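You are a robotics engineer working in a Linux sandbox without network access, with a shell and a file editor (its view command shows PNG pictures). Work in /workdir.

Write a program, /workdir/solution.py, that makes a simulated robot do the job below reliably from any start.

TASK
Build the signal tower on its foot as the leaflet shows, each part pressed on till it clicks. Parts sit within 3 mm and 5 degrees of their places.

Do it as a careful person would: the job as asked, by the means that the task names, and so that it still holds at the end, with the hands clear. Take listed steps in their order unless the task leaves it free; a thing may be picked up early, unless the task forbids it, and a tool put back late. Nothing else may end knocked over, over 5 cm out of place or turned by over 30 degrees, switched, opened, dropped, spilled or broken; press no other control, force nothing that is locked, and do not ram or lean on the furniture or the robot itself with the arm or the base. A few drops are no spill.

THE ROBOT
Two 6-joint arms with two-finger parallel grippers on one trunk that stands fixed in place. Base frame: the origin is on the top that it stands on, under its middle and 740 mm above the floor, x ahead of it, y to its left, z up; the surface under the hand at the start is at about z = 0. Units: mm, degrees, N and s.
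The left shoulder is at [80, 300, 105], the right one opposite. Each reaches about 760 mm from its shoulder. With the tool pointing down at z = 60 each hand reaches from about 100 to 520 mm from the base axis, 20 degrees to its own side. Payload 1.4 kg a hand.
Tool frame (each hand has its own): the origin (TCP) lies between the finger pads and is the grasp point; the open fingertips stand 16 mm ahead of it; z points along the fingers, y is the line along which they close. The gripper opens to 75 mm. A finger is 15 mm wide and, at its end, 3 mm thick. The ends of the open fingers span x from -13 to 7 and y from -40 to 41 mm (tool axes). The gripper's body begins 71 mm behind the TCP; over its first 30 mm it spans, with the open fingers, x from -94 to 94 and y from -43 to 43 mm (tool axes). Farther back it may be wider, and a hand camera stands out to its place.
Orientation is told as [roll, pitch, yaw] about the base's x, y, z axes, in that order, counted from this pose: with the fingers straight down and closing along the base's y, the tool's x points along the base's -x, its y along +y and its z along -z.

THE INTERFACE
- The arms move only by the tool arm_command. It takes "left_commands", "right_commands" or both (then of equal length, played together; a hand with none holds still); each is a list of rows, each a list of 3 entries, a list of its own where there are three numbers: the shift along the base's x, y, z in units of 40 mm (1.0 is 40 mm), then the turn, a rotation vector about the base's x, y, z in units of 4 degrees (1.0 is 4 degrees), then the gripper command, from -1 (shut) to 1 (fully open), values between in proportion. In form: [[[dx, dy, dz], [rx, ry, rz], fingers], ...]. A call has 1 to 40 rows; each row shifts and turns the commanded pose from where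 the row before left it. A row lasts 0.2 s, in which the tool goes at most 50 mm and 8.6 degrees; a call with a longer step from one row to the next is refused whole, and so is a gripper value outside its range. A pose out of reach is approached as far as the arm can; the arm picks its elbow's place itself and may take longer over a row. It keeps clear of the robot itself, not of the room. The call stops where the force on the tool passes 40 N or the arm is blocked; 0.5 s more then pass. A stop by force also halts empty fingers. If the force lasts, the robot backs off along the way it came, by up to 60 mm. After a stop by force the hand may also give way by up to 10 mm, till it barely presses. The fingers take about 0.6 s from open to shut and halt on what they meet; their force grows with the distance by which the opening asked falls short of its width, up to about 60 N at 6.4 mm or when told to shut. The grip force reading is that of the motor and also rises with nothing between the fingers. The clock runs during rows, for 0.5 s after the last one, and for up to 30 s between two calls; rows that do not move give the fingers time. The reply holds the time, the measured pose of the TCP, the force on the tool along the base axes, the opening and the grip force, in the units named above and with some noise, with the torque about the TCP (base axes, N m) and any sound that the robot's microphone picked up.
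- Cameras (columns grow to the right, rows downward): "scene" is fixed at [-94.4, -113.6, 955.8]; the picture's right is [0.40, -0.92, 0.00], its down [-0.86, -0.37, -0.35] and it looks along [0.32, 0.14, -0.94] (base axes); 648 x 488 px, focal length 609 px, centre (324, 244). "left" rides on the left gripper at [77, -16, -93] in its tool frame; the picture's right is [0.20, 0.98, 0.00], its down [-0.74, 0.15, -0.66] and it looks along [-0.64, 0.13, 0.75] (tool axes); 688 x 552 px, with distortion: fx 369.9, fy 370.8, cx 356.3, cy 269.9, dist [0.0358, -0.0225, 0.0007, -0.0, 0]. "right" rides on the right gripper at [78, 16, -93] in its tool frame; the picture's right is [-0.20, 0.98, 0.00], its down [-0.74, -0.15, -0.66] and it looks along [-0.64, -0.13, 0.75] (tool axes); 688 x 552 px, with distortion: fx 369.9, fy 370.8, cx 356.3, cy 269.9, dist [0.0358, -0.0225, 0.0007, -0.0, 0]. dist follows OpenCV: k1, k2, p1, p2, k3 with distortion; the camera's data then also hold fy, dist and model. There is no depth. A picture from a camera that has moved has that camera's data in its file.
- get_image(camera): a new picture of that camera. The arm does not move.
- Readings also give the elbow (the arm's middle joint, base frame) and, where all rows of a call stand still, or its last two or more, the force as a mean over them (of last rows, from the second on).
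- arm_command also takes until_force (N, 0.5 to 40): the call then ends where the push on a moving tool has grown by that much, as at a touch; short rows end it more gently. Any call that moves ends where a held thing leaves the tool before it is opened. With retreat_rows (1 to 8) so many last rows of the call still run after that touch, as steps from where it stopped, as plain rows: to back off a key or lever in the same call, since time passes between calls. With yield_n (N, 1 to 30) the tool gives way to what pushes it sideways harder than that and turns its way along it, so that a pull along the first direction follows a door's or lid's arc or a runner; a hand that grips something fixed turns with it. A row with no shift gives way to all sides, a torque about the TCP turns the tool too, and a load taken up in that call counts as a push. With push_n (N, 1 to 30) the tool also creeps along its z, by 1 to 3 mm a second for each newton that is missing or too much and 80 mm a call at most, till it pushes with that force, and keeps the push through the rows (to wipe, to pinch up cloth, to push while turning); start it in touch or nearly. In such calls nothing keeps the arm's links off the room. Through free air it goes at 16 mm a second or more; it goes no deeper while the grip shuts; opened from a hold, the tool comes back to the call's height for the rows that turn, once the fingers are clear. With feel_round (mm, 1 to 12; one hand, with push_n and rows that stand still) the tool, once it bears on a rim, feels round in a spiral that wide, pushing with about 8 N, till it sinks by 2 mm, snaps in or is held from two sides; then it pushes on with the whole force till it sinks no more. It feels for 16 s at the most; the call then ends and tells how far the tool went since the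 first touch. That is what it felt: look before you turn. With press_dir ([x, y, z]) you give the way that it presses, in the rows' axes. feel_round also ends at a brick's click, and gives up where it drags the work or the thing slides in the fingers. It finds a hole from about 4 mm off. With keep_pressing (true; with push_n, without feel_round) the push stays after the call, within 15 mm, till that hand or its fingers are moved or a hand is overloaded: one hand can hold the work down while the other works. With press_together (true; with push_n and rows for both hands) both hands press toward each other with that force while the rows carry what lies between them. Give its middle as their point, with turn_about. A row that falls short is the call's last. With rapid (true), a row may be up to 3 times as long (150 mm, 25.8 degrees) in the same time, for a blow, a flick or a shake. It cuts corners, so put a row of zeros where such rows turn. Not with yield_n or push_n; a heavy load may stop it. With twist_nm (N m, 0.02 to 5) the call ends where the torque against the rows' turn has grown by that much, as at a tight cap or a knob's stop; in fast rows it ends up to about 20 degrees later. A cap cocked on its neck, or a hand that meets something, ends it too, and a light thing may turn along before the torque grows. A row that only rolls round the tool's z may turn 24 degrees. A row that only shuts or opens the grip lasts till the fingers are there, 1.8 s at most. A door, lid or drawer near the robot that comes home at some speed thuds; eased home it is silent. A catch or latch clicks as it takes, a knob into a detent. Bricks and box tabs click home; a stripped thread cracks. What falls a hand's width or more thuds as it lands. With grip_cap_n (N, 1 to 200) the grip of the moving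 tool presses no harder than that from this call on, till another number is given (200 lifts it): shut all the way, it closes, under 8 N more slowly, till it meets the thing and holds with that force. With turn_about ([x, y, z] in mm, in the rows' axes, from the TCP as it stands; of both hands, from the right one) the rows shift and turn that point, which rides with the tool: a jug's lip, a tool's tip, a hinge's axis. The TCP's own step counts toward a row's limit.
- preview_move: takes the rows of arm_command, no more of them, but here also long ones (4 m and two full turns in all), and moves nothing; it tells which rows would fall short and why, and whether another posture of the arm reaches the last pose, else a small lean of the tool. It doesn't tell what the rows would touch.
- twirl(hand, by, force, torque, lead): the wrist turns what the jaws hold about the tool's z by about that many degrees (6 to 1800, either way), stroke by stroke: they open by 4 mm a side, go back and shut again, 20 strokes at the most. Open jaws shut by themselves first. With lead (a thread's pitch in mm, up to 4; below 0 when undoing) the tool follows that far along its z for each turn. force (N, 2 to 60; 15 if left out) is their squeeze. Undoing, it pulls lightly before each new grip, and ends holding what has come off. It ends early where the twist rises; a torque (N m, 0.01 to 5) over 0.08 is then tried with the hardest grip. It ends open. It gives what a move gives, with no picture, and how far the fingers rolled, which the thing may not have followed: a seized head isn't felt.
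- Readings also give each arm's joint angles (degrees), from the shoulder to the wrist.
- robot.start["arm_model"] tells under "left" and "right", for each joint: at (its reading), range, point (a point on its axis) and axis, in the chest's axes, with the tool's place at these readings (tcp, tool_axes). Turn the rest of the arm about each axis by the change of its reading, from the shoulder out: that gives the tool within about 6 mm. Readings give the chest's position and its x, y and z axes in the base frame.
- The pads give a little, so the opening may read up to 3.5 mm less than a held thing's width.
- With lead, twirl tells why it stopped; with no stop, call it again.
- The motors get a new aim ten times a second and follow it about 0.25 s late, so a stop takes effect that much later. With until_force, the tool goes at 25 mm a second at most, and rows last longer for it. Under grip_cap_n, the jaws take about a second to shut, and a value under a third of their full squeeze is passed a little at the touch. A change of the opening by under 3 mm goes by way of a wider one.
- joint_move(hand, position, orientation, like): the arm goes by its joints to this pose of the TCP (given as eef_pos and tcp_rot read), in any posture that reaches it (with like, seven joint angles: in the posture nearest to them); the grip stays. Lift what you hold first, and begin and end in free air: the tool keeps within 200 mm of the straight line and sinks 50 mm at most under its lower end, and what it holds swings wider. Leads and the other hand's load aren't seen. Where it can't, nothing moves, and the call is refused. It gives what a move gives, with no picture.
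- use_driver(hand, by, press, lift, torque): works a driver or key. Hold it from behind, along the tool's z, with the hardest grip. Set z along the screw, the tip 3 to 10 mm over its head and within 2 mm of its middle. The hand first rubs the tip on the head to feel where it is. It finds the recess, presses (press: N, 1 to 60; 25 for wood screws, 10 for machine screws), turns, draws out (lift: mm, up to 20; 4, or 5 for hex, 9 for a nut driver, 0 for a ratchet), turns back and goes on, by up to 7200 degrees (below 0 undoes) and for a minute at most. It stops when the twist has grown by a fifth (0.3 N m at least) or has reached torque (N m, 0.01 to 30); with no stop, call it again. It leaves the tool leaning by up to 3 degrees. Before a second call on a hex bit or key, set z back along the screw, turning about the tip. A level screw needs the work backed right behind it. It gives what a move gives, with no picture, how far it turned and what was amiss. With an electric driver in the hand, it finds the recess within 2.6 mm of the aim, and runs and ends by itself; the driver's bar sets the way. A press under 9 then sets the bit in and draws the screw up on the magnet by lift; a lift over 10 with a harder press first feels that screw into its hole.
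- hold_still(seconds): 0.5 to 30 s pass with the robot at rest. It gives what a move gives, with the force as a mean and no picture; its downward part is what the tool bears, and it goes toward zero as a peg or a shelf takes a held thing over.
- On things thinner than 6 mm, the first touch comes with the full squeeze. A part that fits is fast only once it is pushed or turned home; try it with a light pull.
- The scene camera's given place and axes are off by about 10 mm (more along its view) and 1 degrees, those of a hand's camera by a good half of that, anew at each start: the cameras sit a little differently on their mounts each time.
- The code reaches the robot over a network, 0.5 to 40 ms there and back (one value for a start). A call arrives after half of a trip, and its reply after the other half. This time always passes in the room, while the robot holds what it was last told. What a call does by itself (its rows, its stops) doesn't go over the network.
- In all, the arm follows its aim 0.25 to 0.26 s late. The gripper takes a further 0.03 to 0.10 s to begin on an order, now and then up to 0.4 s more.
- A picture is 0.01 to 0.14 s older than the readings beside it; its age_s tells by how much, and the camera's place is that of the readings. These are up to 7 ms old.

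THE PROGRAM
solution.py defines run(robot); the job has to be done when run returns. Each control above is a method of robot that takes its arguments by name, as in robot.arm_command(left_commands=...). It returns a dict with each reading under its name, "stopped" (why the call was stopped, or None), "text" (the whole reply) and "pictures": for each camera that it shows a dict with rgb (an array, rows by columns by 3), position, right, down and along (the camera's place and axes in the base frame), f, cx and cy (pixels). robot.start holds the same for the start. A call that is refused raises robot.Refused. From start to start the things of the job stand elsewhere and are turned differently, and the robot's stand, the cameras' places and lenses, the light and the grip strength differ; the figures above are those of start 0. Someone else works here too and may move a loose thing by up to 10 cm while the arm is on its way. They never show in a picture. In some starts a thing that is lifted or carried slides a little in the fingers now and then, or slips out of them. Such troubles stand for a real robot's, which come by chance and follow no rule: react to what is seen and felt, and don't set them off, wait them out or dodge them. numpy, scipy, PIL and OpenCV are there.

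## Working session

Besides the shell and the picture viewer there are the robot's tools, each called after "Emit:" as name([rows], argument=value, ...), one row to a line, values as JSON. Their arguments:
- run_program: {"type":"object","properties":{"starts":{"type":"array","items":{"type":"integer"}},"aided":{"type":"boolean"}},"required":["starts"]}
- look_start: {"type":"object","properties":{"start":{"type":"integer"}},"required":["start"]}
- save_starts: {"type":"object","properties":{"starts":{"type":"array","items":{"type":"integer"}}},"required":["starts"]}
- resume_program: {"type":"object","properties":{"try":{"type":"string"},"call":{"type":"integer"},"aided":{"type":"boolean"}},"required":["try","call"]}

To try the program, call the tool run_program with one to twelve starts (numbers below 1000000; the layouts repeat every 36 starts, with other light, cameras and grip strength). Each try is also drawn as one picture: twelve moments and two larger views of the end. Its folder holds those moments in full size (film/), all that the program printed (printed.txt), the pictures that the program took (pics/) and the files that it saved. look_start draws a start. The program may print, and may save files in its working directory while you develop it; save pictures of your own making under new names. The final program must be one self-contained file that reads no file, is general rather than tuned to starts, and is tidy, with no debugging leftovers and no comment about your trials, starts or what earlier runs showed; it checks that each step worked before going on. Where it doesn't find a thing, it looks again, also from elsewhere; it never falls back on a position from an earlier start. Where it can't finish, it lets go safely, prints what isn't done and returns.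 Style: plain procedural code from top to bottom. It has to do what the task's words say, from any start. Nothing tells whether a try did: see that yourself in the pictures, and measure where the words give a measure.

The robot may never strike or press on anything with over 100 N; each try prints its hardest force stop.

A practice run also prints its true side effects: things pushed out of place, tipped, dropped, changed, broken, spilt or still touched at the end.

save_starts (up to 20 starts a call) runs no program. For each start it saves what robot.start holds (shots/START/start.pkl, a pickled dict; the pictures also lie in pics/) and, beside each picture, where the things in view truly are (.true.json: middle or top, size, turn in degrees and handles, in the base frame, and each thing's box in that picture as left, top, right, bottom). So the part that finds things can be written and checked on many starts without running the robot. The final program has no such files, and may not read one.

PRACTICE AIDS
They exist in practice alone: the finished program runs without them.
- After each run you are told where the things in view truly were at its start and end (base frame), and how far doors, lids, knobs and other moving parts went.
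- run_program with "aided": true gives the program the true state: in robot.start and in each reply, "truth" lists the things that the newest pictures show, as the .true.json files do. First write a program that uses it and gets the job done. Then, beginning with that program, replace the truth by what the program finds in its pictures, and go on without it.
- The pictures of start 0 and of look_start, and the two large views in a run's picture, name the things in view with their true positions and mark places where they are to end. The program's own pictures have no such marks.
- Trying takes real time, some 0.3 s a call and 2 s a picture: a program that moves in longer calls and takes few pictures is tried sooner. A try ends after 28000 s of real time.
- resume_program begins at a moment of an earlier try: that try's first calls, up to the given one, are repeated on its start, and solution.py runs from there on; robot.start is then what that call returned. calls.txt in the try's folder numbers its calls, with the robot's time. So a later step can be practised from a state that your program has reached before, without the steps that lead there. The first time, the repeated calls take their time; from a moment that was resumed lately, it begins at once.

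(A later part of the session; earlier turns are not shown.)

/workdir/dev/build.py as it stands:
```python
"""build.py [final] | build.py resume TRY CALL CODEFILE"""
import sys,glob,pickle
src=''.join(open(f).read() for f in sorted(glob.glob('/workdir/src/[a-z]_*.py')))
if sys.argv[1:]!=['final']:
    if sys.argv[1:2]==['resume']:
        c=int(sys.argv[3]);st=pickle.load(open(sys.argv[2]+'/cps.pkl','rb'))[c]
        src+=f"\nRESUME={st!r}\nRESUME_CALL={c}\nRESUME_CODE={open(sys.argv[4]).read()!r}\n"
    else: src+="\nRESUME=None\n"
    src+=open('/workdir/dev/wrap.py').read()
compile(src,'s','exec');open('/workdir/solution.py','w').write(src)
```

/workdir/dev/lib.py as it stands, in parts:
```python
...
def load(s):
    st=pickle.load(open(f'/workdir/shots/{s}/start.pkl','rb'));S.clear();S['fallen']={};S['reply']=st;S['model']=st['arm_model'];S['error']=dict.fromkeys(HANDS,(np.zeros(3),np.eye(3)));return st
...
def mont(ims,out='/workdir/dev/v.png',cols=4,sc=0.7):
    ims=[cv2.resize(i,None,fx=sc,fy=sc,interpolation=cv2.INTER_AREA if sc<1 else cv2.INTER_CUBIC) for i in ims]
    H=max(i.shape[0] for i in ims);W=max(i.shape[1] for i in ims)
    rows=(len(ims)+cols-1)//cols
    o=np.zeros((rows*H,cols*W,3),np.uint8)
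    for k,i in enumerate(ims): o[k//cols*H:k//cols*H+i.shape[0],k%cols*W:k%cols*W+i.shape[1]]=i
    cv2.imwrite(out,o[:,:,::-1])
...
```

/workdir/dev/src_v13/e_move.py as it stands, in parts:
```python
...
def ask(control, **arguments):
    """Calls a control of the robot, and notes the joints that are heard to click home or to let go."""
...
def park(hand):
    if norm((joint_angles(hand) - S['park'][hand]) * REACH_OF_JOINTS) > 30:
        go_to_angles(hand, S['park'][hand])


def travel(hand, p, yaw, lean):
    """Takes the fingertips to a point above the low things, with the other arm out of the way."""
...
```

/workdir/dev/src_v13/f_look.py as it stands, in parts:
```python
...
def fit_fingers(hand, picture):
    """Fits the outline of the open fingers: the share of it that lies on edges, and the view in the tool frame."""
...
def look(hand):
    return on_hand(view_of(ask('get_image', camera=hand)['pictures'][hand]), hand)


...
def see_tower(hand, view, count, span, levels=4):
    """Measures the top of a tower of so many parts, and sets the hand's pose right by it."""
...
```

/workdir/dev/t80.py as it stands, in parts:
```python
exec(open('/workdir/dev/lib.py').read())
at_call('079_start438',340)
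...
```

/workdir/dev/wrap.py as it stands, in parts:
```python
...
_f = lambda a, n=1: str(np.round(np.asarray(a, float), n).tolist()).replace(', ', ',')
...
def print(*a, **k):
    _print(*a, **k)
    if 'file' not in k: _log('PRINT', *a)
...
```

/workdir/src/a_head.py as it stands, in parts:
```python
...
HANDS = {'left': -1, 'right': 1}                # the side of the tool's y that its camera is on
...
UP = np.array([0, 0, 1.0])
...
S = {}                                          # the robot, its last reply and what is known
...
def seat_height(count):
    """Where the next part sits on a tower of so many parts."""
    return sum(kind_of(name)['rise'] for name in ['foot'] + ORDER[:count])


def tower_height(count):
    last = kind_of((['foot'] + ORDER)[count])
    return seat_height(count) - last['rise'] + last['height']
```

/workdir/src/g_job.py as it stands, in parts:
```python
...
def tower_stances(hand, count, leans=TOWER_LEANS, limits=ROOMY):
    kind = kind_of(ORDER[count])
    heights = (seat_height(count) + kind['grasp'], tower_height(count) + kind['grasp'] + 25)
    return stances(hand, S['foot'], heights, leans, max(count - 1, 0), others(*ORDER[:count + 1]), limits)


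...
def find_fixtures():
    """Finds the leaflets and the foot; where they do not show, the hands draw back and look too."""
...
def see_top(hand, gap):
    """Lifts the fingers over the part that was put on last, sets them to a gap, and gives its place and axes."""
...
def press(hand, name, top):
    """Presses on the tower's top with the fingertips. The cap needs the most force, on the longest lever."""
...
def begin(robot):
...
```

Emit:
run_program(starts=[468,472,480,482,483,486,488,490,492,496,501,503])

```text
start 468: the program ran to its end; ended at 387 s after 364 calls; force stops 0; side effects: none; picture: runs/088_start468/film.png
truly, at the start (base frame, mm): black terminal base middle [314.0, 103.0, 15.0], turned 6.0 degrees; green lamp unit middle [34.0, -101.0, 19.0], turned -60.0 degrees; green lens middle [271.0, 300.0, 19.0], turned -11.0 degrees; yellow lamp unit middle [98.0, 41.0, 19.0], turned 122.0 degrees; yellow lens middle [270.0, 189.0, 19.0], turned 150.0 degrees; red lamp unit middle [168.0, -102.0, 19.0], turned 132.0 degrees; red lens middle [240.0, -188.0, 19.0], turned 45.0 degrees; grey buzzer middle [355.0, -85.0, 14.0], turned -179.0 degrees; white top cap middle [115.0, 165.0, 9.0], turned 162.0 degrees; orange finger pin middle [270.0, 405.0, 24.0], turned -90.0 degrees; leaflet middle [523.0, -130.0, 133.0], turned -88.0 degrees; orange finger pin middle [270.0, 445.0, 24.0], turned -90.0 degrees; orange finger pin middle [270.0, 485.0, 24.0], turned -90.0 degrees; orange finger pin middle [270.0, 525.0, 24.0], turned -90.0 degrees; brass air fitting middle [175.0, 462.0, 20.0], turned -90.0 degrees; brass air fitting middle [175.0, 508.0, 20.0], turned -90.0 degrees
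truly, at the end (base frame, mm): black terminal base middle [230.0, -30.0, 41.0], turned -19.0 degrees; green lamp unit middle [230.0, -30.0, 69.0], turned -143.0 degrees; green lens middle [230.0, -30.0, 81.0], turned -104.0 degrees; yellow lamp unit middle [230.0, -30.0, 113.0], turned -144.0 degrees; yellow lens middle [230.0, -30.0, 125.0], turned 95.0 degrees; red lamp unit middle [230.0, -30.0, 158.0], turned 159.0 degrees; red lens middle [230.0, -30.0, 169.0], turned 26.0 degrees; grey buzzer middle [230.0, -30.0, 196.0], turned -156.0 degrees; white top cap middle [230.0, -30.0, 213.0], turned 106.0 degrees; orange finger pin middle [270.0, 405.0, 24.0], turned -90.0 degrees; orange finger pin middle [270.0, 445.0, 24.0], turned -90.0 degrees; orange finger pin middle [270.0, 485.0, 24.0], turned -90.0 degrees; brass air fitting middle [175.0, 462.0, 20.0], turned -90.0 degrees; orange finger pin middle [270.0, 525.0, 24.0], turned -90.0 degrees; brass air fitting middle [175.0, 508.0, 20.0], turned -90.0 degrees; leaflet middle [523.0, -130.0, 133.0], turned -88.0 degrees
the tower is built

start 472: the program ran to its end; ended at 450 s after 415 calls; force stops 0; side effects: none; picture: runs/088_start472/film.png
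truly, at the start (base frame, mm): black terminal base middle [412.0, -47.0, 15.0], turned 58.0 degrees; green lamp unit middle [308.0, -236.0, 19.0], turned -33.0 degrees; green lens middle [201.0, 42.0, 19.0], turned -45.0 degrees; yellow lamp unit middle [305.0, 74.0, 19.0], turned -89.0 degrees; yellow lens middle [156.0, -53.0, 19.0], turned -90.0 degrees; red lamp unit middle [267.0, -36.0, 19.0], turned 96.0 degrees; red lens middle [136.0, -223.0, 19.0], turned -160.0 degrees; grey buzzer middle [332.0, -361.0, 14.0], turned 169.0 degrees; white top cap middle [341.0, 178.0, 9.0], turned 144.0 degrees; orange finger pin middle [320.0, 305.0, 24.0], turned -90.0 degrees; orange finger pin middle [320.0, 345.0, 24.0], turned -90.0 degrees; orange finger pin middle [320.0, 385.0, 24.0], turned -90.0 degrees; orange finger pin middle [320.0, 425.0, 24.0], turned -90.0 degrees; leaflet middle [580.0, -152.0, 133.0], turned -88.0 degrees; leaflet middle [549.0, 570.0, 133.0], turned -90.0 degrees
truly, at the end (base frame, mm): black terminal base middle [280.0, -130.0, 41.0], turned 75.0 degrees; green lamp unit middle [280.0, -130.0, 69.0], turned -11.0 degrees; green lens middle [280.0, -130.0, 81.0], turned -74.0 degrees; yellow lamp unit middle [280.0, -130.0, 113.0], turned -109.0 degrees; yellow lens middle [280.0, -130.0, 125.0], turned -121.0 degrees; red lamp unit middle [280.0, -130.0, 158.0], turned 90.0 degrees; red lens middle [280.0, -130.0, 169.0], turned 114.0 degrees; grey buzzer middle [280.0, -130.0, 196.0], turned -140.0 degrees; white top cap middle [280.0, -130.0, 213.0], turned 122.0 degrees; orange finger pin middle [320.0, 305.0, 24.0], turned -90.0 degrees; leaflet middle [580.0, -152.0, 133.0], turned -88.0 degrees
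something holds the right hand back
the tower is built

start 480: the program ran to its end; ended at 400 s after 356 calls; force stops 0; side effects: none; picture: runs/088_start480/film.png
truly, at the start (base frame, mm): black terminal base middle [185.0, 224.0, 15.0], turned -148.0 degrees; green lamp unit middle [137.0, -241.0, 19.0], turned 2.0 degrees; green lens middle [-1.0, 141.0, 19.0], turned 143.0 degrees; yellow lamp unit middle [279.0, 221.0, 19.0], turned -100.0 degrees; yellow lens middle [350.0, -174.0, 19.0], turned 56.0 degrees; red lamp unit middle [118.0, -34.0, 19.0], turned 70.0 degrees; red lens middle [261.0, -203.0, 19.0], turned -89.0 degrees; grey buzzer middle [104.0, -120.0, 14.0], turned 159.0 degrees; white top cap middle [280.0, 83.0, 9.0], turned -134.0 degrees; orange finger pin middle [270.0, 355.0, 24.0], turned -90.0 degrees; brass air fitting middle [175.0, 458.0, 20.0], turned -90.0 degrees; leaflet middle [528.0, -24.0, 133.0], turned -87.0 degrees; leaflet middle [499.0, 620.0, 133.0], turned -90.0 degrees
truly, at the end (base frame, mm): black terminal base middle [230.0, -80.0, 41.0], turned -154.0 degrees; green lamp unit middle [230.0, -80.0, 69.0], turned -59.0 degrees; green lens middle [230.0, -80.0, 81.0], turned 162.0 degrees; yellow lamp unit middle [230.0, -80.0, 113.0], turned -146.0 degrees; yellow lens middle [230.0, -80.0, 125.0], turned 84.0 degrees; red lamp unit middle [230.0, -80.0, 158.0], turned 45.0 degrees; red lens middle [230.0, -80.0, 169.0], turned -46.0 degrees; grey buzzer middle [230.0, -80.0, 196.0], turned 164.0 degrees; white top cap middle [230.0, -80.0, 215.0], turned -156.0 degrees; orange finger pin middle [270.0, 355.0, 24.0], turned -90.0 degrees; orange finger pin middle [270.0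, 395.0, 24.0], turned -90.0 degrees; orange finger pin middle [270.0, 435.0, 24.0], turned -90.0 degrees; brass air fitting middle [175.0, 412.0, 20.0], turned -90.0 degrees; orange finger pin middle [270.0, 475.0, 24.0], turned -90.0 degrees; brass air fitting middle [175.0, 458.0, 20.0], turned -90.0 degrees; leaflet middle [499.0, 620.0, 133.0], turned -90.0 degrees
the black base has been moved
the tower is built

start 482: the program ran to its end; ended at 497 s after 458 calls; force stops 0; side effects: none; picture: runs/088_start482/film.png
truly, at the start (base frame, mm): black terminal base middle [260.0, -123.0, 15.0], turned 2.0 degrees; green lamp unit middle [155.0, -251.0, 19.0], turned -67.0 degrees; green lens middle [173.0, 250.0, 19.0], turned 112.0 degrees; yellow lamp unit middle [175.0, 110.0, 19.0], turned 43.0 degrees; yellow lens middle [353.0, 35.0, 19.0], turned -136.0 degrees; red lamp unit middle [350.0, -52.0, 19.0], turned -36.0 degrees; red lens middle [245.0, -243.0, 19.0], turned 64.0 degrees; grey buzzer middle [338.0, -223.0, 14.0], turned 132.0 degrees; white top cap middle [116.0, -110.0, 9.0], turned -130.0 degrees; leaflet middle [522.0, -85.0, 133.0], turned -94.0 degrees; orange finger pin middle [270.0, 525.0, 24.0], turned -90.0 degrees; brass air fitting middle [175.0, 462.0, 20.0], turned -90.0 degrees; brass air fitting middle [175.0, 508.0, 20.0], turned -90.0 degrees; leaflet middle [499.0, 670.0, 133.0], turned -90.0 degrees
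truly, at the end (base frame, mm): black terminal base middle [230.0, -30.0, 41.0], turned -11.0 degrees; green lamp unit middle [230.0, -30.0, 69.0], turned 84.0 degrees; green lens middle [230.0, -30.0, 81.0], turned -32.0 degrees; yellow lamp unit middle [230.0, -30.0, 113.0], turned 27.0 degrees; yellow lens middle [230.0, -30.0, 125.0], turned -140.0 degrees; red lamp unit middle [230.0, -30.0, 158.0], turned -19.0 degrees; red lens middle [230.0, -30.0, 169.0], turned 133.0 degrees; grey buzzer middle [230.0, -30.0, 196.0], turned -152.0 degrees; white top cap middle [230.0, -30.0, 213.0], turned -101.0 degrees; orange finger pin middle [270.0, 405.0, 24.0], turned -90.0 degrees; leaflet middle [522.0, -85.0, 133.0], turned -94.0 degrees; leaflet middle [499.0, 670.0, 133.0], turned -90.0 degrees
the grey buzzer is not where it was
the tower is built

start 483: the program ran to its end; ended at 436 s after 407 calls; force stops 0; side effects: none; picture: runs/088_start483/film.png
truly, at the start (base frame, mm): black terminal base middle [250.0, 88.0, 15.0], turned -165.0 degrees; green lamp unit middle [382.0, -82.0, 19.0], turned -55.0 degrees; green lens middle [315.0, -168.0, 19.0], turned -180.0 degrees; yellow lamp unit middle [181.0, 174.0, 19.0], turned -14.0 degrees; yellow lens middle [190.0, -22.0, 19.0], turned 13.0 degrees; red lamp unit middle [100.0, -117.0, 19.0], turned -40.0 degrees; red lens middle [358.0, 151.0, 19.0], turned -33.0 degrees; grey buzzer middle [395.0, -203.0, 14.0], turned 78.0 degrees; white top cap middle [148.0, 251.0, 9.0], turned -85.0 degrees; orange finger pin middle [320.0, 405.0, 24.0], turned -90.0 degrees; orange finger pin middle [320.0, 445.0, 24.0], turned -90.0 degrees; leaflet middle [576.0, -21.0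, 133.0], turned -91.0 degrees; leaflet middle [549.0, 670.0, 133.0], turned -90.0 degrees
truly, at the end (base frame, mm): black terminal base middle [280.0, -30.0, 41.0], turned -178.0 degrees; green lens middle [280.0, -30.0, 81.0], turned -142.0 degrees; yellow lamp unit middle [280.0, -30.0, 113.0], turned -70.0 degrees; yellow lens middle [280.0, -30.0, 125.0], turned -5.0 degrees; red lamp unit middle [280.0, -30.0, 158.0], turned -37.0 degrees; red lens middle [280.0, -30.0, 169.0], turned -64.0 degrees; grey buzzer middle [280.0, -30.0, 196.0], turned 111.0 degrees; white top cap middle [280.0, -30.0, 213.0], turned -87.0 degrees; orange finger pin middle [320.0, 405.0, 24.0], turned -90.0 degrees; brass air fitting middle [225.0, 462.0, 20.0], turned -90.0 degrees; leaflet middle [576.0, -21.0, 133.0], turned -91.0 degrees; leaflet middle [549.0, 670.0, 133.0], turned -90.0 degrees
the tower is built

start 486: the program ran to its end; ended at 454 s after 428 calls; force stops 0; side effects: none; picture: runs/088_start486/film.png
truly, at the start (base frame, mm): black terminal base middle [244.0, 297.0, 15.0], turned 28.0 degrees; green lamp unit middle [-18.0, -177.0, 19.0], turned 78.0 degrees; green lens middle [170.0, 77.0, 19.0], turned 74.0 degrees; yellow lamp unit middle [390.0, 209.0, 19.0], turned 143.0 degrees; yellow lens middle [293.0, 24.0, 19.0], turned 149.0 degrees; red lamp unit middle [88.0, 75.0, 19.0], turned 104.0 degrees; red lens middle [288.0, -196.0, 19.0], turned -24.0 degrees; grey buzzer middle [162.0, -249.0, 14.0], turned 152.0 degrees; white top cap middle [163.0, -143.0, 9.0], turned -23.0 degrees; leaflet middle [454.0, -107.0, 133.0], turned -86.0 degrees; orange finger pin middle [220.0, 485.0, 24.0], turned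 -90.0 degrees; brass air fitting middle [125.0, 462.0, 20.0], turned -90.0 degrees; leaflet middle [449.0, 670.0, 133.0], turned -90.0 degrees
truly, at the end (base frame, mm): black terminal base middle [180.0, -30.0, 41.0], turned -74.0 degrees; green lamp unit middle [180.0, -30.0, 69.0], turned -24.0 degrees; green lens middle [180.0, -30.0, 81.0], turned 83.0 degrees; yellow lamp unit middle [180.0, -30.0, 113.0], turned 86.0 degrees; yellow lens middle [180.0, -30.0, 125.0], turned -137.0 degrees; red lamp unit middle [180.0, -30.0, 158.0], turned 178.0 degrees; red lens middle [180.0, -30.0, 169.0], turned 18.0 degrees; grey buzzer middle [180.0, -30.0, 196.0], turned -171.0 degrees; white top cap middle [180.0, -30.0, 213.0], turned -58.0 degrees; orange finger pin middle [220.0, 405.0, 24.0], turned -90.0 degrees; orange finger pin middle [220.0, 445.0, 24.0], turned -90.0 degrees; orange finger pin middle [220.0, 485.0, 24.0], turned -90.0 degrees; leaflet middle [454.0, -107.0, 133.0], turned -86.0 degrees; leaflet middle [449.0, 670.0, 133.0], turned -90.0 degrees
the tower is built

start 488: the program ran to its end; ended at 442 s after 408 calls; force stops 0; side effects: none; picture: runs/088_start488/film.png
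truly, at the start (base frame, mm): black terminal base middle [229.0, 83.0, 15.0], turned 98.0 degrees; green lamp unit middle [255.0, -315.0, 19.0], turned 160.0 degrees; green lens middle [354.0, 260.0, 19.0], turned -25.0 degrees; yellow lamp unit middle [196.0, 298.0, 19.0], turned -34.0 degrees; yellow lens middle [252.0, -133.0, 19.0], turned -162.0 degrees; red lamp unit middle [326.0, 79.0, 19.0], turned 108.0 degrees; red lens middle [139.0, -148.0, 19.0], turned 114.0 degrees; grey buzzer middle [377.0, -41.0, 14.0], turned 17.0 degrees; white top cap middle [172.0, -41.0, 9.0], turned 125.0 degrees; orange finger pin middle [320.0, 405.0, 24.0], turned -90.0 degrees; orange finger pin middle [320.0, 445.0, 24.0], turned -90.0 degrees; brass air fitting middle [225.0, 462.0, 20.0], turned -90.0 degrees; orange finger pin middle [320.0, 525.0, 24.0], turned -90.0 degrees; brass air fitting middle [225.0, 508.0, 20.0], turned -90.0 degrees; leaflet middle [536.0, 33.0, 133.0], turned -88.0 degrees; leaflet middle [549.0, 670.0, 133.0], turned -90.0 degrees
truly, at the end (base frame, mm): black terminal base middle [280.0, -30.0, 41.0], turned 94.0 degrees; green lamp unit middle [280.0, -30.0, 69.0], turned -117.0 degrees; green lens middle [280.0, -30.0, 81.0], turned -106.0 degrees; yellow lamp unit middle [280.0, -30.0, 113.0], turned -143.0 degrees; yellow lens middle [280.0, -30.0, 125.0], turned -167.0 degrees; red lamp unit middle [280.0, -30.0, 158.0], turned 151.0 degrees; red lens middle [280.0, -30.0, 169.0], turned 147.0 degrees; grey buzzer middle [280.0, -30.0, 196.0], turned 40.0 degrees; white top cap middle [280.0, -30.0, 213.0], turned 139.0 degrees; orange finger pin middle [320.0, 405.0, 24.0], turned -90.0 degrees; leaflet middle [549.0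, 670.0, 133.0], turned -90.0 degrees; leaflet middle [536.0, 33.0, 133.0], turned -88.0 degrees
the green lens has been moved
the yellow lamp is not where it was
the tower is built

start 490: the program ran to its end; ended at 372 s after 351 calls; force stops 0; side effects: none; picture: runs/088_start490/film.png
truly, at the start (base frame, mm): black terminal base middle [331.0, 123.0, 15.0], turned -178.0 degrees; green lamp unit middle [187.0, -315.0, 19.0], turned 170.0 degrees; green lens middle [151.0, -173.0, 19.0], turned 75.0 degrees; yellow lamp unit middle [104.0, 93.0, 19.0], turned 71.0 degrees; yellow lens middle [396.0, 46.0, 19.0], turned -106.0 degrees; red lamp unit middle [60.0, -105.0, 19.0], turned 93.0 degrees; red lens middle [383.0, -197.0, 19.0], turned -131.0 degrees; grey buzzer middle [291.0, -321.0, 14.0], turned 165.0 degrees; white top cap middle [296.0, -26.0, 9.0], turned -40.0 degrees; orange finger pin middle [320.0, 305.0, 24.0], turned -90.0 degrees; orange finger pin middle [320.0, 345.0, 24.0], turned -90.0 degrees; orange finger pin middle [320.0, 385.0, 24.0], turned -90.0 degrees; orange finger pin middle [320.0, 425.0, 24.0], turned -90.0 degrees; leaflet middle [570.0, -158.0, 133.0], turned -85.0 degrees; leaflet middle [549.0, 570.0, 133.0], turned -90.0 degrees
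truly, at the end (base frame, mm): black terminal base middle [280.0, -130.0, 41.0], turned 152.0 degrees; green lamp unit middle [280.0, -130.0, 69.0], turned -104.0 degrees; green lens middle [280.0, -130.0, 81.0], turned 104.0 degrees; yellow lamp unit middle [280.0, -130.0, 113.0], turned -19.0 degrees; yellow lens middle [280.0, -130.0, 125.0], turned -113.0 degrees; red lamp unit middle [280.0, -130.0, 158.0], turned -1.0 degrees; red lens middle [280.0, -130.0, 169.0], turned -111.0 degrees; grey buzzer middle [280.0, -130.0, 196.0], turned -140.0 degrees; white top cap middle [280.0, -130.0, 213.0], turned 24.0 degrees; brass air fitting middle [225.0, 362.0, 20.0], turned -90.0 degrees; brass air fitting middle [225.0, 408.0, 20.0], turned -90.0 degrees; orange finger pin middle [320.0, 385.0, 24.0], turned -90.0 degrees; orange finger pin middle [320.0, 345.0, 24.0], turned -90.0 degrees; orange finger pin middle [320.0, 425.0, 24.0], turned -90.0 degrees; orange finger pin middle [320.0, 305.0, 24.0], turned -90.0 degrees; leaflet middle [570.0, -158.0, 133.0], turned -85.0 degrees
the tower is built

start 492: the program ran to its end; ended at 513 s after 455 calls; force stops 0; side effects: none; picture: runs/088_start492/film.png
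truly, at the start (base frame, mm): black terminal base middle [252.0, 230.0, 15.0], turned 3.0 degrees; green lamp unit middle [147.0, -86.0, 19.0], turned 48.0 degrees; green lens middle [352.0, 386.0, 19.0], turned 28.0 degrees; yellow lamp unit middle [153.0, 241.0, 19.0], turned 51.0 degrees; yellow lens middle [349.0, -132.0, 19.0], turned -138.0 degrees; red lamp unit middle [375.0, 293.0, 19.0], turned -11.0 degrees; red lens middle [224.0, -241.0, 19.0], turned 98.0 degrees; grey buzzer middle [269.0, -88.0, 14.0], turned 176.0 degrees; leaflet middle [560.0, 152.0, 133.0], turned -84.0 degrees
truly, at the end (base frame, mm): black terminal base middle [280.0, 70.0, 41.0], turned -80.0 degrees; green lamp unit middle [280.0, 70.0, 69.0], turned 104.0 degrees; green lens middle [280.0, 70.0, 81.0], turned 2.0 degrees; yellow lamp unit middle [280.0, 70.0, 113.0], turned 97.0 degrees; yellow lens middle [280.0, 70.0, 125.0], turned -94.0 degrees; red lamp unit middle [280.0, 70.0, 158.0], turned -57.0 degrees; red lens middle [280.0, 70.0, 169.0], turned 89.0 degrees; grey buzzer middle [280.0, 70.0, 196.0], turned -172.0 degrees; white top cap middle [280.0, 70.0, 213.0], turned 107.0 degrees; brass air fitting middle [225.0, 562.0, 20.0], turned -90.0 degrees; brass air fitting middle [225.0, 608.0, 20.0], turned -90.0 degrees; leaflet middle [560.0, 152.0, 133.0], turned -84.0 degrees
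the top of the tower does not show
the white cap has been moved
the green lens has been moved
the green lens has been moved
the tower is built

start 496: the program ran to its end; ended at 402 s after 381 calls; force stops 0; side effects: none; picture: runs/088_start496/film.png
truly, at the start (base frame, mm): black terminal base middle [389.0, 22.0, 15.0], turned -80.0 degrees; green lamp unit middle [295.0, -275.0, 19.0], turned 57.0 degrees; green lens middle [326.0, 151.0, 19.0], turned 179.0 degrees; yellow lamp unit middle [285.0, 231.0, 19.0], turned 69.0 degrees; yellow lens middle [220.0, -43.0, 19.0], turned 73.0 degrees; red lamp unit middle [106.0, 12.0, 19.0], turned 19.0 degrees; red lens middle [385.0, -208.0, 19.0], turned 33.0 degrees; grey buzzer middle [127.0, -95.0, 14.0], turned 116.0 degrees; white top cap middle [252.0, 95.0, 9.0], turned -77.0 degrees; orange finger pin middle [320.0, 305.0, 24.0], turned -90.0 degrees; orange finger pin middle [320.0, 345.0, 24.0], turned -90.0 degrees; orange finger pin middle [320.0, 385.0, 24.0], turned -90.0 degrees; orange finger pin middle [320.0, 425.0, 24.0], turned -90.0 degrees; leaflet middle [549.0, 570.0, 133.0], turned -90.0 degrees; leaflet middle [575.0, -22.0, 133.0], turned -84.0 degrees
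truly, at the end (base frame, mm): black terminal base middle [280.0, -130.0, 41.0], turned -87.0 degrees; green lamp unit middle [280.0, -130.0, 69.0], turned 87.0 degrees; green lens middle [280.0, -130.0, 81.0], turned 131.0 degrees; yellow lamp unit middle [280.0, -130.0, 113.0], turned 9.0 degrees; yellow lens middle [280.0, -130.0, 125.0], turned 72.0 degrees; red lamp unit middle [280.0, -130.0, 158.0], turned -115.0 degrees; red lens middle [280.0, -130.0, 169.0], turned 52.0 degrees; grey buzzer middle [280.0, -130.0, 196.0], turned 113.0 degrees; white top cap middle [280.0, -130.0, 213.0], turned -103.0 degrees; orange finger pin middle [320.0, 345.0, 24.0], turned -90.0 degrees; orange finger pin middle [320.0, 305.0, 24.0], turned -90.0 degrees; leaflet middle [549.0, 570.0, 133.0], turned -90.0 degrees; leaflet middle [575.0, -22.0, 133.0], turned -84.0 degrees
the green lens is not where it was
the tower is built

start 501: the program ran to its end; ended at 402 s after 384 calls; force stops 0; side effects: none; picture: runs/088_start501/film.png
truly, at the start (base frame, mm): black terminal base middle [368.0, 109.0, 15.0], turned -2.0 degrees; green lamp unit middle [218.0, -216.0, 19.0], turned 161.0 degrees; green lens middle [327.0, -61.0, 19.0], turned -107.0 degrees; yellow lamp unit middle [241.0, 246.0, 19.0], turned 80.0 degrees; yellow lens middle [145.0, 17.0, 19.0], turned -134.0 degrees; red lamp unit middle [-35.0, 116.0, 19.0], turned -142.0 degrees; red lens middle [133.0, -89.0, 19.0], turned -172.0 degrees; grey buzzer middle [224.0, -119.0, 14.0], turned 4.0 degrees; white top cap middle [112.0, 175.0, 9.0], turned -145.0 degrees; orange finger pin middle [270.0, 405.0, 24.0], turned -90.0 degrees; leaflet middle [526.0,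 -37.0, 133.0], turned -96.0 degrees; brass air fitting middle [175.0, 462.0, 20.0], turned -90.0 degrees; brass air fitting middle [175.0, 508.0, 20.0], turned -90.0 degrees; leaflet middle [499.0, 670.0, 133.0], turned -90.0 degrees
truly, at the end (base frame, mm): black terminal base middle [230.0, -30.0, 41.0], turned -33.0 degrees; green lamp unit middle [230.0, -30.0, 69.0], turned 146.0 degrees; green lens middle [230.0, -30.0, 81.0], turned -76.0 degrees; yellow lamp unit middle [230.0, -30.0, 113.0], turned 26.0 degrees; yellow lens middle [230.0, -30.0, 125.0], turned -138.0 degrees; red lamp unit middle [230.0, -30.0, 158.0], turned -117.0 degrees; red lens middle [230.0, -30.0, 169.0], turned -140.0 degrees; grey buzzer middle [230.0, -30.0, 196.0], turned -21.0 degrees; white top cap middle [230.0, -30.0, 213.0], turned 143.0 degrees; orange finger pin middle [270.0, 405.0, 24.0], turned -90.0 degrees; orange finger pin middle [270.0, 445.0, 24.0], turned -90.0 degrees; brass air fitting middle [175.0, 462.0, 20.0], turned -90.0 degrees; orange finger pin middle [270.0, 525.0, 24.0], turned -90.0 degrees; brass air fitting middle [175.0, 508.0, 20.0], turned -90.0 degrees; leaflet middle [526.0, -37.0, 133.0], turned -96.0 degrees; leaflet middle [499.0, 670.0, 133.0], turned -90.0 degrees
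the yellow lamp did not sit right
the tower is built

start 503: the program ran to its end; ended at 406 s after 381 calls; force stops 0; side effects: none; picture: runs/088_start503/film.png
truly, at the start (base frame, mm): black terminal base middle [274.0, -48.0, 15.0], turned 143.0 degrees; green lamp unit middle [108.0, -134.0, 19.0], turned 28.0 degrees; green lens middle [94.0, 54.0, 19.0], turned 104.0 degrees; yellow lamp unit middle [173.0, 326.0, 19.0], turned 70.0 degrees; yellow lens middle [185.0, 56.0, 19.0], turned -92.0 degrees; red lamp unit middle [308.0, 320.0, 19.0], turned 8.0 degrees; red lens middle [398.0, -127.0, 19.0], turned -48.0 degrees; grey buzzer middle [227.0, -204.0, 14.0], turned -159.0 degrees; white top cap middle [352.0, 217.0, 9.0], turned -111.0 degrees; leaflet middle [586.0, 90.0, 133.0], turned -90.0 degrees; orange finger pin middle [320.0, 585.0, 24.0], turned -90.0 degrees
truly, at the end (base frame, mm): black terminal base middle [280.0, 70.0, 41.0], turned 155.0 degrees; green lamp unit middle [280.0, 70.0, 69.0], turned 96.0 degrees; green lens middle [280.0, 70.0, 81.0], turned -146.0 degrees; yellow lamp unit middle [280.0, 70.0, 113.0], turned -63.0 degrees; yellow lens middle [280.0, 70.0, 125.0], turned -122.0 degrees; red lamp unit middle [280.0, 70.0, 158.0], turned -43.0 degrees; red lens middle [280.0, 70.0, 169.0], turned -2.0 degrees; grey buzzer middle [280.0, 70.0, 196.0], turned -174.0 degrees; white top cap middle [280.0, 70.0, 213.0], turned -141.0 degrees; leaflet middle [586.0, 90.0, 133.0], turned -90.0 degrees
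the tower is built
```

```bash
cd /workdir && ls runs/088_start492; head -c 1500 runs/088_start492/calls.txt; for d in runs/088_*; do echo $d $(grep -o "snap" $d/calls.txt | wc -l) $(grep -o "pop" $d/calls.txt | wc -l); done; ls runs/088_start492/pics | grep png | head -24 | tr '\n' ' '
```

```text
calls.txt
film
film.png
pics
printed.txt
solution.py
1 0.1 s get_image
2 0.3 s get_image
3 0.6 s get_image
4 2.1 s get_image
5 5.0 s arm_command
6 6.8 s arm_command
7 6.8 s get_image
8 10.9 s arm_command
9 10.9 s get_image
10 17.1 s arm_command
11 17.2 s get_image
12 20.2 s arm_command
13 20.2 s get_image
14 21.5 s get_image
15 25.0 s get_image
16 26.9 s arm_command
17 26.9 s get_image
18 28.3 s get_image
19 32.5 s arm_command
20 32.5 s get_image
21 36.6 s arm_command
22 36.6 s get_image
23 45.9 s arm_command
24 49.6 s arm_command
25 49.6 s get_image
26 51.4 s get_image
27 52.6 s get_image
28 59.3 s arm_command
29 61.1 s arm_command
30 61.1 s get_image
31 63.5 s arm_command
32 65.2 s arm_command
33 65.2 s get_image
34 68.9 s arm_command
35 68.9 s get_image
36 70.9 s arm_command
37 72.0 s arm_command
38 72.0 s get_image
39 73.0 s arm_command
40 73.0 s get_image
41 73.8 s arm_command
42 75.5 s arm_command
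43 77.1 s arm_command
44 77.1 s get_image
45 81.5 s arm_command
46 81.5 s get_image
47 83.5 s arm_command
48 84.4 s arm_command
49 85.5 s arm_command
50 86.9 s arm_command
51 88.2 s arm_command
52 89.7 s arm_command
53 89.7 s get_image
54 90.9 s get_image
55 96.8 s arm_command
56 96.8 s get_image
57 99.6 s arm_command
58 100.7 s arm_command
59 100.7 s get_image
60 101.7 s arm_command
61 101.7 s get_image
62 102.6 s arm_command
63 103.9 s arm_command
64 105.4 s arm_command
65 105.4 s get_image
66 109.0 s arm_command
67 109.0 s get_image
68 110.8 s arm_command
69 110.8 s get_image
70 113.6 s arm_command
71 114.3 s arm_command
72 1runs/088_start468 0 0
runs/088_start472 0 0
runs/088_start480 0 0
runs/088_start482 0 0
runs/088_start483 0 0
runs/088_start486 0 0
runs/088_start488 0 0
runs/088_start490 0 0
runs/088_start492 0 0
runs/088_start496 0 0
runs/088_start501 0 0
runs/088_start503 0 0
000_left.png 000_right.png 000_scene.png 001_left.png 002_right.png 003_scene.png 004_scene.png 007_scene.png 009_left.png 012_scene.png 014_scene.png 015_left.png 016_right.png 019_scene.png 020_scene.png 022_scene.png 024_left.png 028_right.png 029_scene.png 030_scene.png 034_left.png 038_scene.png 040_left.png 044_left.png 
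```

View /workdir/runs/088_start480/film.png

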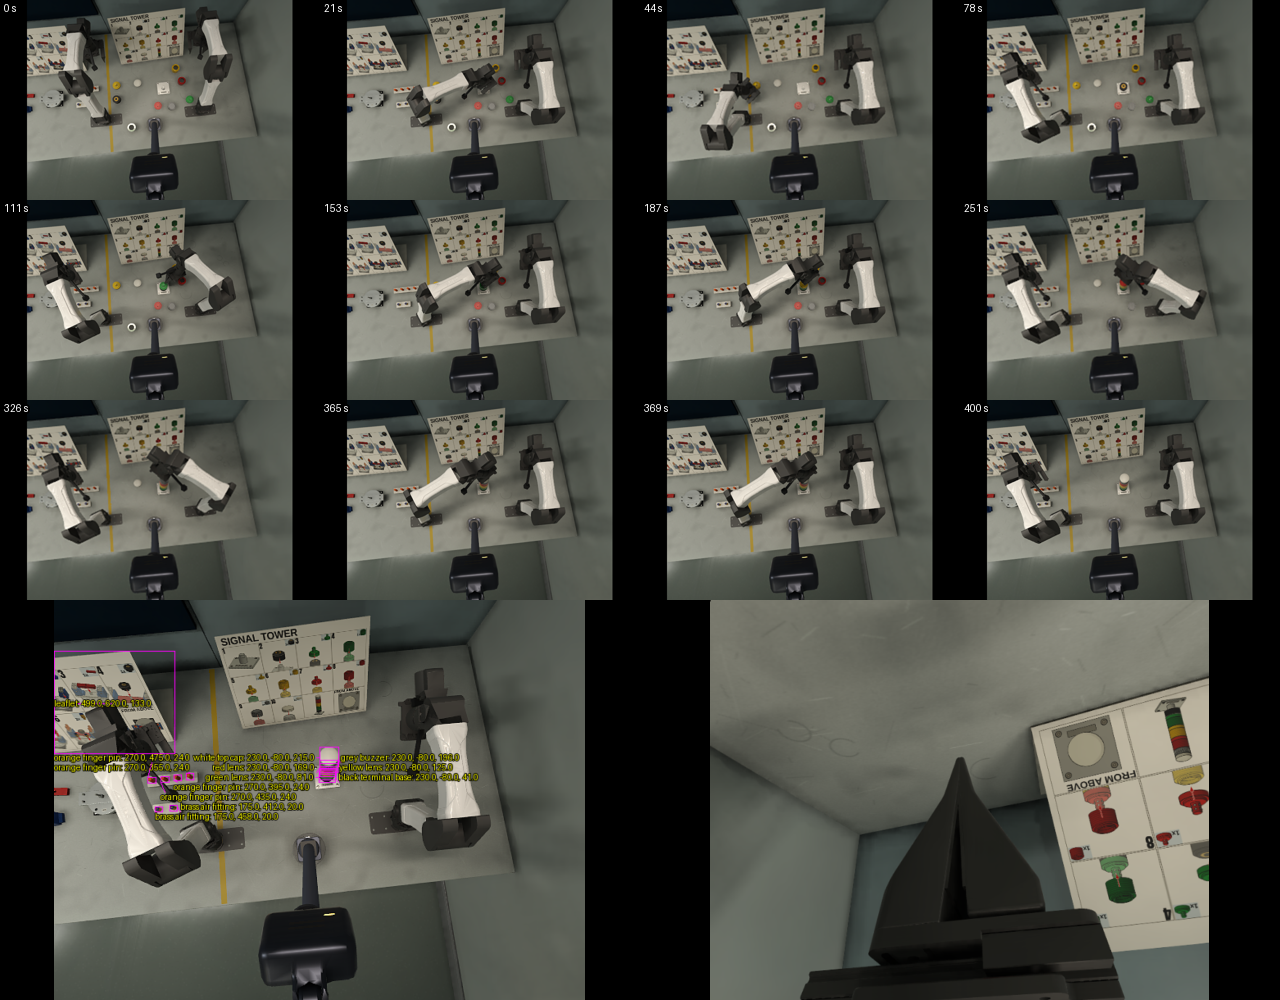

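```bash
cd /workdir && for d in runs/07[89]_* runs/080*; do echo "$(basename $d) $(grep -o "('white top[^)]*)" $d/log.txt | tail -1) $(grep END $d/printed.txt | cut -c1-32)"; done | head -30; ls runs/088_start480/film | tail; python3 - <<'EOF'
exec(open('/workdir/dev/lib.py').read())
fs=['003_scene','007_scene','009_left','012_scene','014_scene','015_left','016_right','019_scene']
ims=[]
for f in fs:
    im=cv2.imread(f'/workdir/runs/088_start492/pics/{f}.png')[:,:,::-1];im=np.ascontiguousarray(im if 'scene' in f else im[::-1,::-1]);cv2.putText(im,f,(5,25),0,0.8,(255,255,0),2);ims.append(im)
mont(ims,cols=4,sc=0.55)
EOF
```

```text
078_start396  END built 9 snaps 10 pops 1 call
078_start400  END built 9 snaps 9 pops 0 calls
078_start408  END built 9 snaps 9 pops 0 calls
078_start410  END built 9 snaps 9 pops 0 calls
078_start411  END built 9 snaps 9 pops 0 calls
078_start414  END built 9 snaps 9 pops 0 calls
078_start416  END built 9 snaps 9 pops 0 calls
078_start418  END built 9 snaps 10 pops 1 call
078_start419  END built 9 snaps 9 pops 0 calls
078_start421  END built 9 snaps 15 pops 6 call
078_start424  END built 9 snaps 9 pops 0 calls
078_start427  END built 9 snaps 9 pops 0 calls
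079_start433  END built 9 snaps 10 pops 1 call
079_start434  END built 9 snaps 9 pops 0 calls
079_start435  END built 9 snaps 9 pops 0 calls
079_start437  END built 9 snaps 9 pops 0 calls
079_start438  END built 8 snaps 8 pops 1 calls
079_start439  END built 9 snaps 10 pops 1 call
079_start440  END built 9 snaps 9 pops 0 calls
079_start441  END built 9 snaps 9 pops 0 calls
079_start442  END built 9 snaps 9 pops 0 calls
079_start443  END built 9 snaps 10 pops 1 call
079_start456  END built 9 snaps 9 pops 0 calls
079_start466  END built 9 snaps 9 pops 0 calls
080_start438 ('white top', [280.0, -80.0, 215.0], 206.0, 0) END built 9 snaps 9 pops 0 calls
02_44s.png
03_78s.png
04_111s.png
05_153s.png
06_187s.png
07_251s.png
08_326s.png
09_365s.png
10_369s.png
11_400s.png
```

View /workdir/dev/v.png

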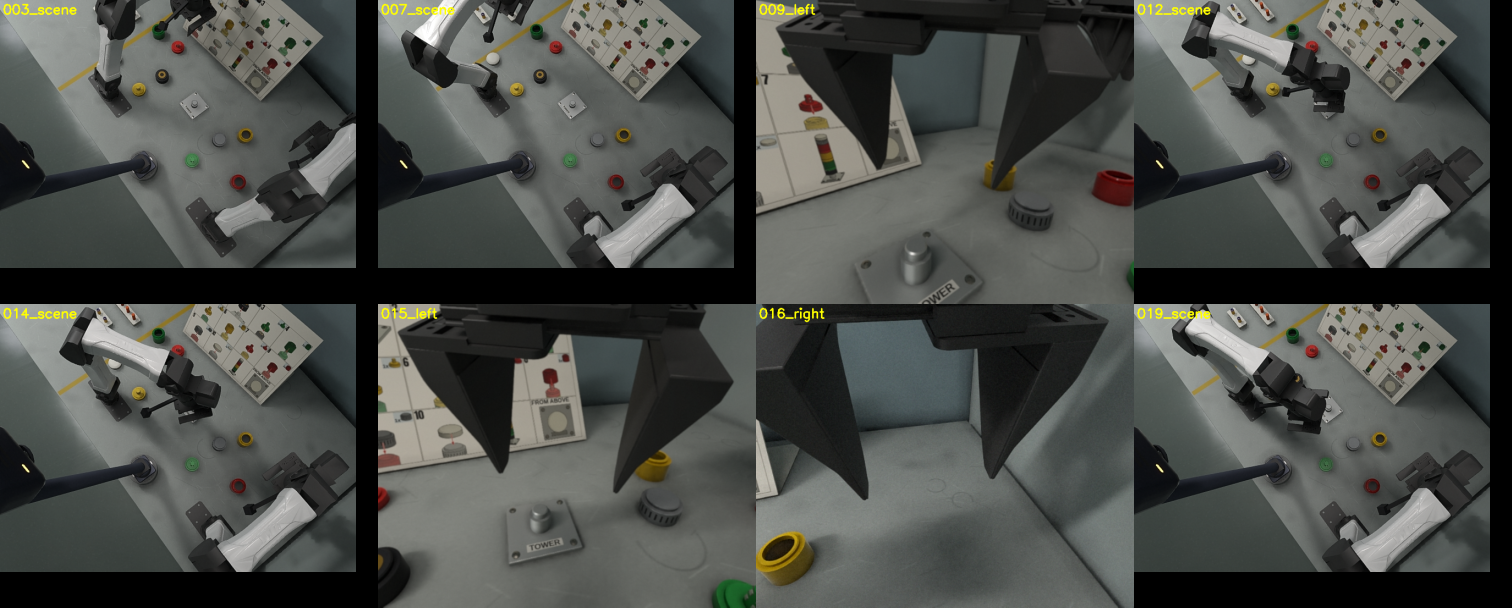

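```bash
cd /workdir && tail -42 runs/088_start480/calls.txt | awk '{printf "%s:%s:%s  ",$1,$2,substr($4,1,4)}'; cat > dev/r53.py <<'EOF'
_r=S['robot'];rep=S['reply']
begin(_r);S['reply']=rep
S['model']=robot.start.get('arm_model') or MODEL
def tr():
    t=ask('get_image',camera='scene').get('truth') or []
    print([(x['name'][:9],x['centre'],x['foot_top_z'],x['tilt']) for x in t if x['name'][:4] in('whit','grey')])
EOF
python3 - <<'EOF'
import pickle,glob
print(glob.glob('/workdir/shots/*')[:50])
EOF
cat runs/088_start480/printed.txt; ls runs/088_start480/pics | tail -8
```

```text
315:352.7:get_  316:354.1:arm_  317:355.6:arm_  318:356.9:arm_  319:357.9:arm_  320:359.4:arm_  321:359.4:get_  322:360.4:arm_  323:361.1:arm_  324:361.1:get_  325:362.2:arm_  326:363.3:hold  327:363.3:get_  328:364.1:arm_  329:365.1:hold  330:365.1:get_  331:365.9:arm_  332:366.9:hold  333:366.9:get_  334:367.7:arm_  335:368.7:hold  336:368.7:get_  337:369.5:arm_  338:370.5:hold  339:370.5:get_  340:371.3:arm_  341:372.3:hold  342:373.6:arm_  343:375.0:arm_  344:381.6:arm_  345:381.6:get_  346:384.7:arm_  347:384.7:get_  348:387.3:arm_  349:387.3:get_  350:388.5:arm_  351:389.8:arm_  352:391.2:arm_  353:391.9:arm_  354:393.2:arm_  355:395.8:arm_  356:399.8:arm_  ['/workdir/shots/3', '/workdir/shots/56', '/workdir/shots/64', '/workdir/shots/69', '/workdir/shots/54', '/workdir/shots/39', '/workdir/shots/23', '/workdir/shots/33', '/workdir/shots/8', '/workdir/shots/42', '/workdir/shots/5', '/workdir/shots/17', '/workdir/shots/62', '/workdir/shots/35', '/workdir/shots/79', '/workdir/shots/26', '/workdir/shots/27', '/workdir/shots/46', '/workdir/shots/63', '/workdir/shots/21', '/workdir/shots/71', '/workdir/shots/9', '/workdir/shots/48', '/workdir/shots/2', '/workdir/shots/68', '/workdir/shots/70',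 '/workdir/shots/57', '/workdir/shots/90', '/workdir/shots/11', '/workdir/shots/25', '/workdir/shots/13', '/workdir/shots/6', '/workdir/shots/14', '/workdir/shots/19', '/workdir/shots/65', '/workdir/shots/29', '/workdir/shots/60', '/workdir/shots/30', '/workdir/shots/53', '/workdir/shots/49', '/workdir/shots/24', '/workdir/shots/55', '/workdir/shots/51', '/workdir/shots/36', '/workdir/shots/67', '/workdir/shots/105', '/workdir/shots/59', '/workdir/shots/103', '/workdir/shots/52', '/workdir/shots/41']
the black base has been moved
the tower is built
371_scene.json
371_scene.png
377_left.json
377_left.png
379_left.json
379_left.png
381_left.json
381_left.png
```

Emit:
save_starts(starts=[480])

```text
shots/480: start.pkl, pics/000_scene.true.json, pics/000_right.true.json, pics/000_left.true.json
```

```bash
cd /workdir && python3 - <<'EOF'
exec(open('/workdir/dev/lib.py').read())
st=pickle.load(open('/workdir/shots/480/start.pkl','rb'))
class Rb: start=st
S.clear();begin(Rb)
for h in HANDS: S['mount'][h]=(lambda v:(v['p'],v['R']))(fit_fingers(h,st['pictures'][h])[1])
find_fixtures();print(S['foot'],S['boards'])
S.update(built=9,surveyed=True,sounds=['snap']*9)
pickle.dump({356:pickle.dumps({k:v for k,v in S.items() if k not in('robot','reply')})},open('/workdir/runs/088_start480/cps.pkl','wb'))
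EOF
cat > dev/r53.py <<'EOF'
def tr():
    t=ask('get_image',camera='scene').get('truth') or []
    print([(x['name'][:9],x['centre'],x['foot_top_z'],x['tilt']) for x in t if x['name'][:4] in('whit','grey')],S['sounds'][9:])
tr()
plans=[(c,h,y,l) for h in HANDS for l,(c,y) in tower_stances(h,8).items()]
_,hand,yaw,lean=max(plans)
travel(hand,S['foot']+(tower_height(9)+40)*UP,yaw,lean)
see_tower(hand,look(hand),9,50)
see_tower(hand,look(hand),9,8)
place,axes=see_top(hand,0);print('cap seen',_f(place-S['foot']-seat_height(8)*UP))
press(hand,'white cap',place+17*axes[:,2])
park(hand);tr()
EOF
python3 dev/build.py resume runs/088_start480 356 dev/r53.py
```

```text
Traceback (most recent call last):
  File "sol", line 728, in ask
AttributeError: type object 'Rb' has no attribute 'get_image'

During handling of the above exception, another exception occurred:

Traceback (most recent call last):
  File "<stdin>", line 6, in <module>
  File "sol", line 1141, in find_fixtures
  File "sol", line 917, in scene_view
  File "sol", line 729, in ask
AttributeError: type object 'Rb' has no attribute 'Refused'
Traceback (most recent call last):
  File "/workdir/dev/build.py", line 6, in <module>
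    c=int(sys.argv[3]);st=pickle.load(open(sys.argv[2]+'/cps.pkl','rb'))[c]
                                      ~~~~^^^^^^^^^^^^^^^^^^^^^^^^^^^^^
FileNotFoundError: [Errno 2] No such file or directory: 'runs/088_start480/cps.pkl'
```

Emit:
resume_program(try="088_start480", call=356, aided=true)

```text
start 480: the program ran to its end; ended at 1332 s after 508 calls; force stops 0; side effects: none; picture: runs/090_start480/film.png
truly, at the start (base frame, mm): black terminal base middle [185.0, 224.0, 15.0], turned -148.0 degrees; green lamp unit middle [137.0, -241.0, 19.0], turned 2.0 degrees; green lens middle [-1.0, 141.0, 19.0], turned 143.0 degrees; yellow lamp unit middle [279.0, 221.0, 19.0], turned -100.0 degrees; yellow lens middle [350.0, -174.0, 19.0], turned 56.0 degrees; red lamp unit middle [118.0, -34.0, 19.0], turned 70.0 degrees; red lens middle [261.0, -203.0, 19.0], turned -89.0 degrees; grey buzzer middle [104.0, -120.0, 14.0], turned 159.0 degrees; white top cap middle [280.0, 83.0, 9.0], turned -134.0 degrees; orange finger pin middle [270.0, 355.0, 24.0], turned -90.0 degrees; brass air fitting middle [175.0, 458.0, 20.0], turned -90.0 degrees; leaflet middle [528.0, -24.0, 133.0], turned -87.0 degrees; leaflet middle [499.0, 620.0, 133.0], turned -90.0 degrees
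truly, at the end (base frame, mm): black terminal base middle [227.0, -15.0, 25.0], turned -110.0 degrees; green lamp unit middle [198.0, -5.0, 25.0], turned 70.0 degrees; green lens middle [172.0, 6.0, 25.0], turned -142.0 degrees; yellow lamp unit middle [152.0, 32.0, 25.0], turned -142.0 degrees; yellow lens middle [145.0, 41.0, 25.0], turned 38.0 degrees; red lamp unit middle [125.0, 67.0, 25.0], turned 38.0 degrees; red lens middle [118.0, 76.0, 25.0], turned 39.0 degrees; grey buzzer middle [101.0, 97.0, 25.0], turned -142.0 degrees; white top cap middle [90.0, 112.0, 25.0], turned -142.0 degrees; orange finger pin middle [270.0, 355.0, 24.0], turned -90.0 degrees; orange finger pin middle [270.0, 395.0, 24.0], turned -90.0 degrees; orange finger pin middle [270.0, 435.0, 24.0], turned -90.0 degrees; brass air fitting middle [175.0, 412.0, 20.0], turned -90.0 degrees; orange finger pin middle [270.0, 475.0, 24.0], turned -90.0 degrees; brass air fitting middle [175.0, 458.0, 20.0], turned -90.0 degrees; leaflet middle [499.0, 620.0, 133.0], turned -90.0 degrees
the black base does not show upright anywhere
the black base does not show upright anywhere
the black base does not show upright anywhere
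the black base does not show upright anywhere
not done: the black base is not on the tower; the green lamp is not on the tower; the green lens is not on the tower; the yellow lamp is not on the tower; the yellow lens is not on the tower; the red lamp is not on the tower; the red lens is not on the tower; the grey buzzer is not on the tower; the white cap is not on the tower; 3 of the joints did not click
```

```bash
cd /workdir && python3 - <<'EOF' && python3 dev/build.py resume runs/088_start480 356 dev/r53.py && tail -c 300 solution.py && grep -c RESUME_CODE solution.py
exec(open('/workdir/dev/lib.py').read())
st=pickle.load(open('/workdir/shots/480/start.pkl','rb'))
class Rb:
    start=st;Refused=KeyError
    def get_image(camera): return dict(st,text='')
S.clear();begin(Rb)
for h in HANDS: S['mount'][h]=(lambda v:(v['p'],v['R']))(fit_fingers(h,st['pictures'][h])[1])
find_fixtures();print(S['foot'],S['boards'])
S.update(built=9,surveyed=True,sounds=['snap']*9)
pickle.dump({356:pickle.dumps({k:v for k,v in S.items() if k not in('robot','reply')})},open('/workdir/runs/088_start480/cps.pkl','wb'))
EOF
```

```text
[231.79829749 -65.5543107    0.        ] [array([438, -16,   1]), array([422, 640,   1])]
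ls())
        else:
            _run(_Spy(robot))
    finally:
        _print('END built', S.get('built'), 'snaps', S.get('sounds',[]).count('snap'), 'pops', S.get('sounds',[]).count('pop'), 'calls', _D['calls'], 'pics', _D['pics'], 'real %.0f' % (time.time() - t), 'cpu %.0f' % time.process_time())
2
```

Emit:
resume_program(try="088_start480", call=356, aided=true)

```text
start 480: the program ran to its end; ended at 458 s after 70 calls; force stops 0; side effects: none; picture: runs/091_start480/film.png
truly, at the start (base frame, mm): black terminal base middle [185.0, 224.0, 15.0], turned -148.0 degrees; green lamp unit middle [137.0, -241.0, 19.0], turned 2.0 degrees; green lens middle [-1.0, 141.0, 19.0], turned 143.0 degrees; yellow lamp unit middle [279.0, 221.0, 19.0], turned -100.0 degrees; yellow lens middle [350.0, -174.0, 19.0], turned 56.0 degrees; red lamp unit middle [118.0, -34.0, 19.0], turned 70.0 degrees; red lens middle [261.0, -203.0, 19.0], turned -89.0 degrees; grey buzzer middle [104.0, -120.0, 14.0], turned 159.0 degrees; white top cap middle [280.0, 83.0, 9.0], turned -134.0 degrees; orange finger pin middle [270.0, 355.0, 24.0], turned -90.0 degrees; brass air fitting middle [175.0, 458.0, 20.0], turned -90.0 degrees; leaflet middle [528.0, -24.0, 133.0], turned -87.0 degrees; leaflet middle [499.0, 620.0, 133.0], turned -90.0 degrees
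truly, at the end (base frame, mm): black terminal base middle [230.0, -80.0, 41.0], turned -154.0 degrees; green lens middle [230.0, -80.0, 81.0], turned 161.0 degrees; yellow lens middle [230.0, -80.0, 125.0], turned 84.0 degrees; red lamp unit middle [230.0, -80.0, 158.0], turned 45.0 degrees; red lens middle [230.0, -80.0, 169.0], turned -46.0 degrees; grey buzzer middle [230.0, -80.0, 196.0], turned 164.0 degrees; white top cap middle [230.0, -80.0, 215.0], turned -156.0 degrees; orange finger pin middle [270.0, 355.0, 24.0], turned -90.0 degrees; orange finger pin middle [270.0, 395.0, 24.0], turned -90.0 degrees; orange finger pin middle [270.0, 435.0, 24.0], turned -90.0 degrees; brass air fitting middle [175.0, 412.0, 20.0], turned -90.0 degrees; orange finger pin middle [270.0, 475.0, 24.0], turned -90.0 degrees; brass air fitting middle [175.0, 458.0, 20.0], turned -90.0 degrees; leaflet middle [499.0, 620.0, 133.0], turned -90.0 degrees; leaflet middle [528.0, -24.0, 133.0], turned -87.0 degrees
[('grey buzz', [230.0, -80.0, 196.0], [183.0, 210.0], 0), ('white top', [230.0, -80.0, 215.0], [206.0, 223.0], 0)] []
cap seen [0.7,-0.3,1.2]
[385] heard: pop
[('grey buzz', [230.0, -80.0, 196.0], [183.0, 210.0], 0), ('white top', [230.0, -80.0, 215.0], [206.0, 223.0], 0)] ['pop']
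END built 9 snaps 9 pops 1 calls 426 pics 24 real 106 cpu 3
```

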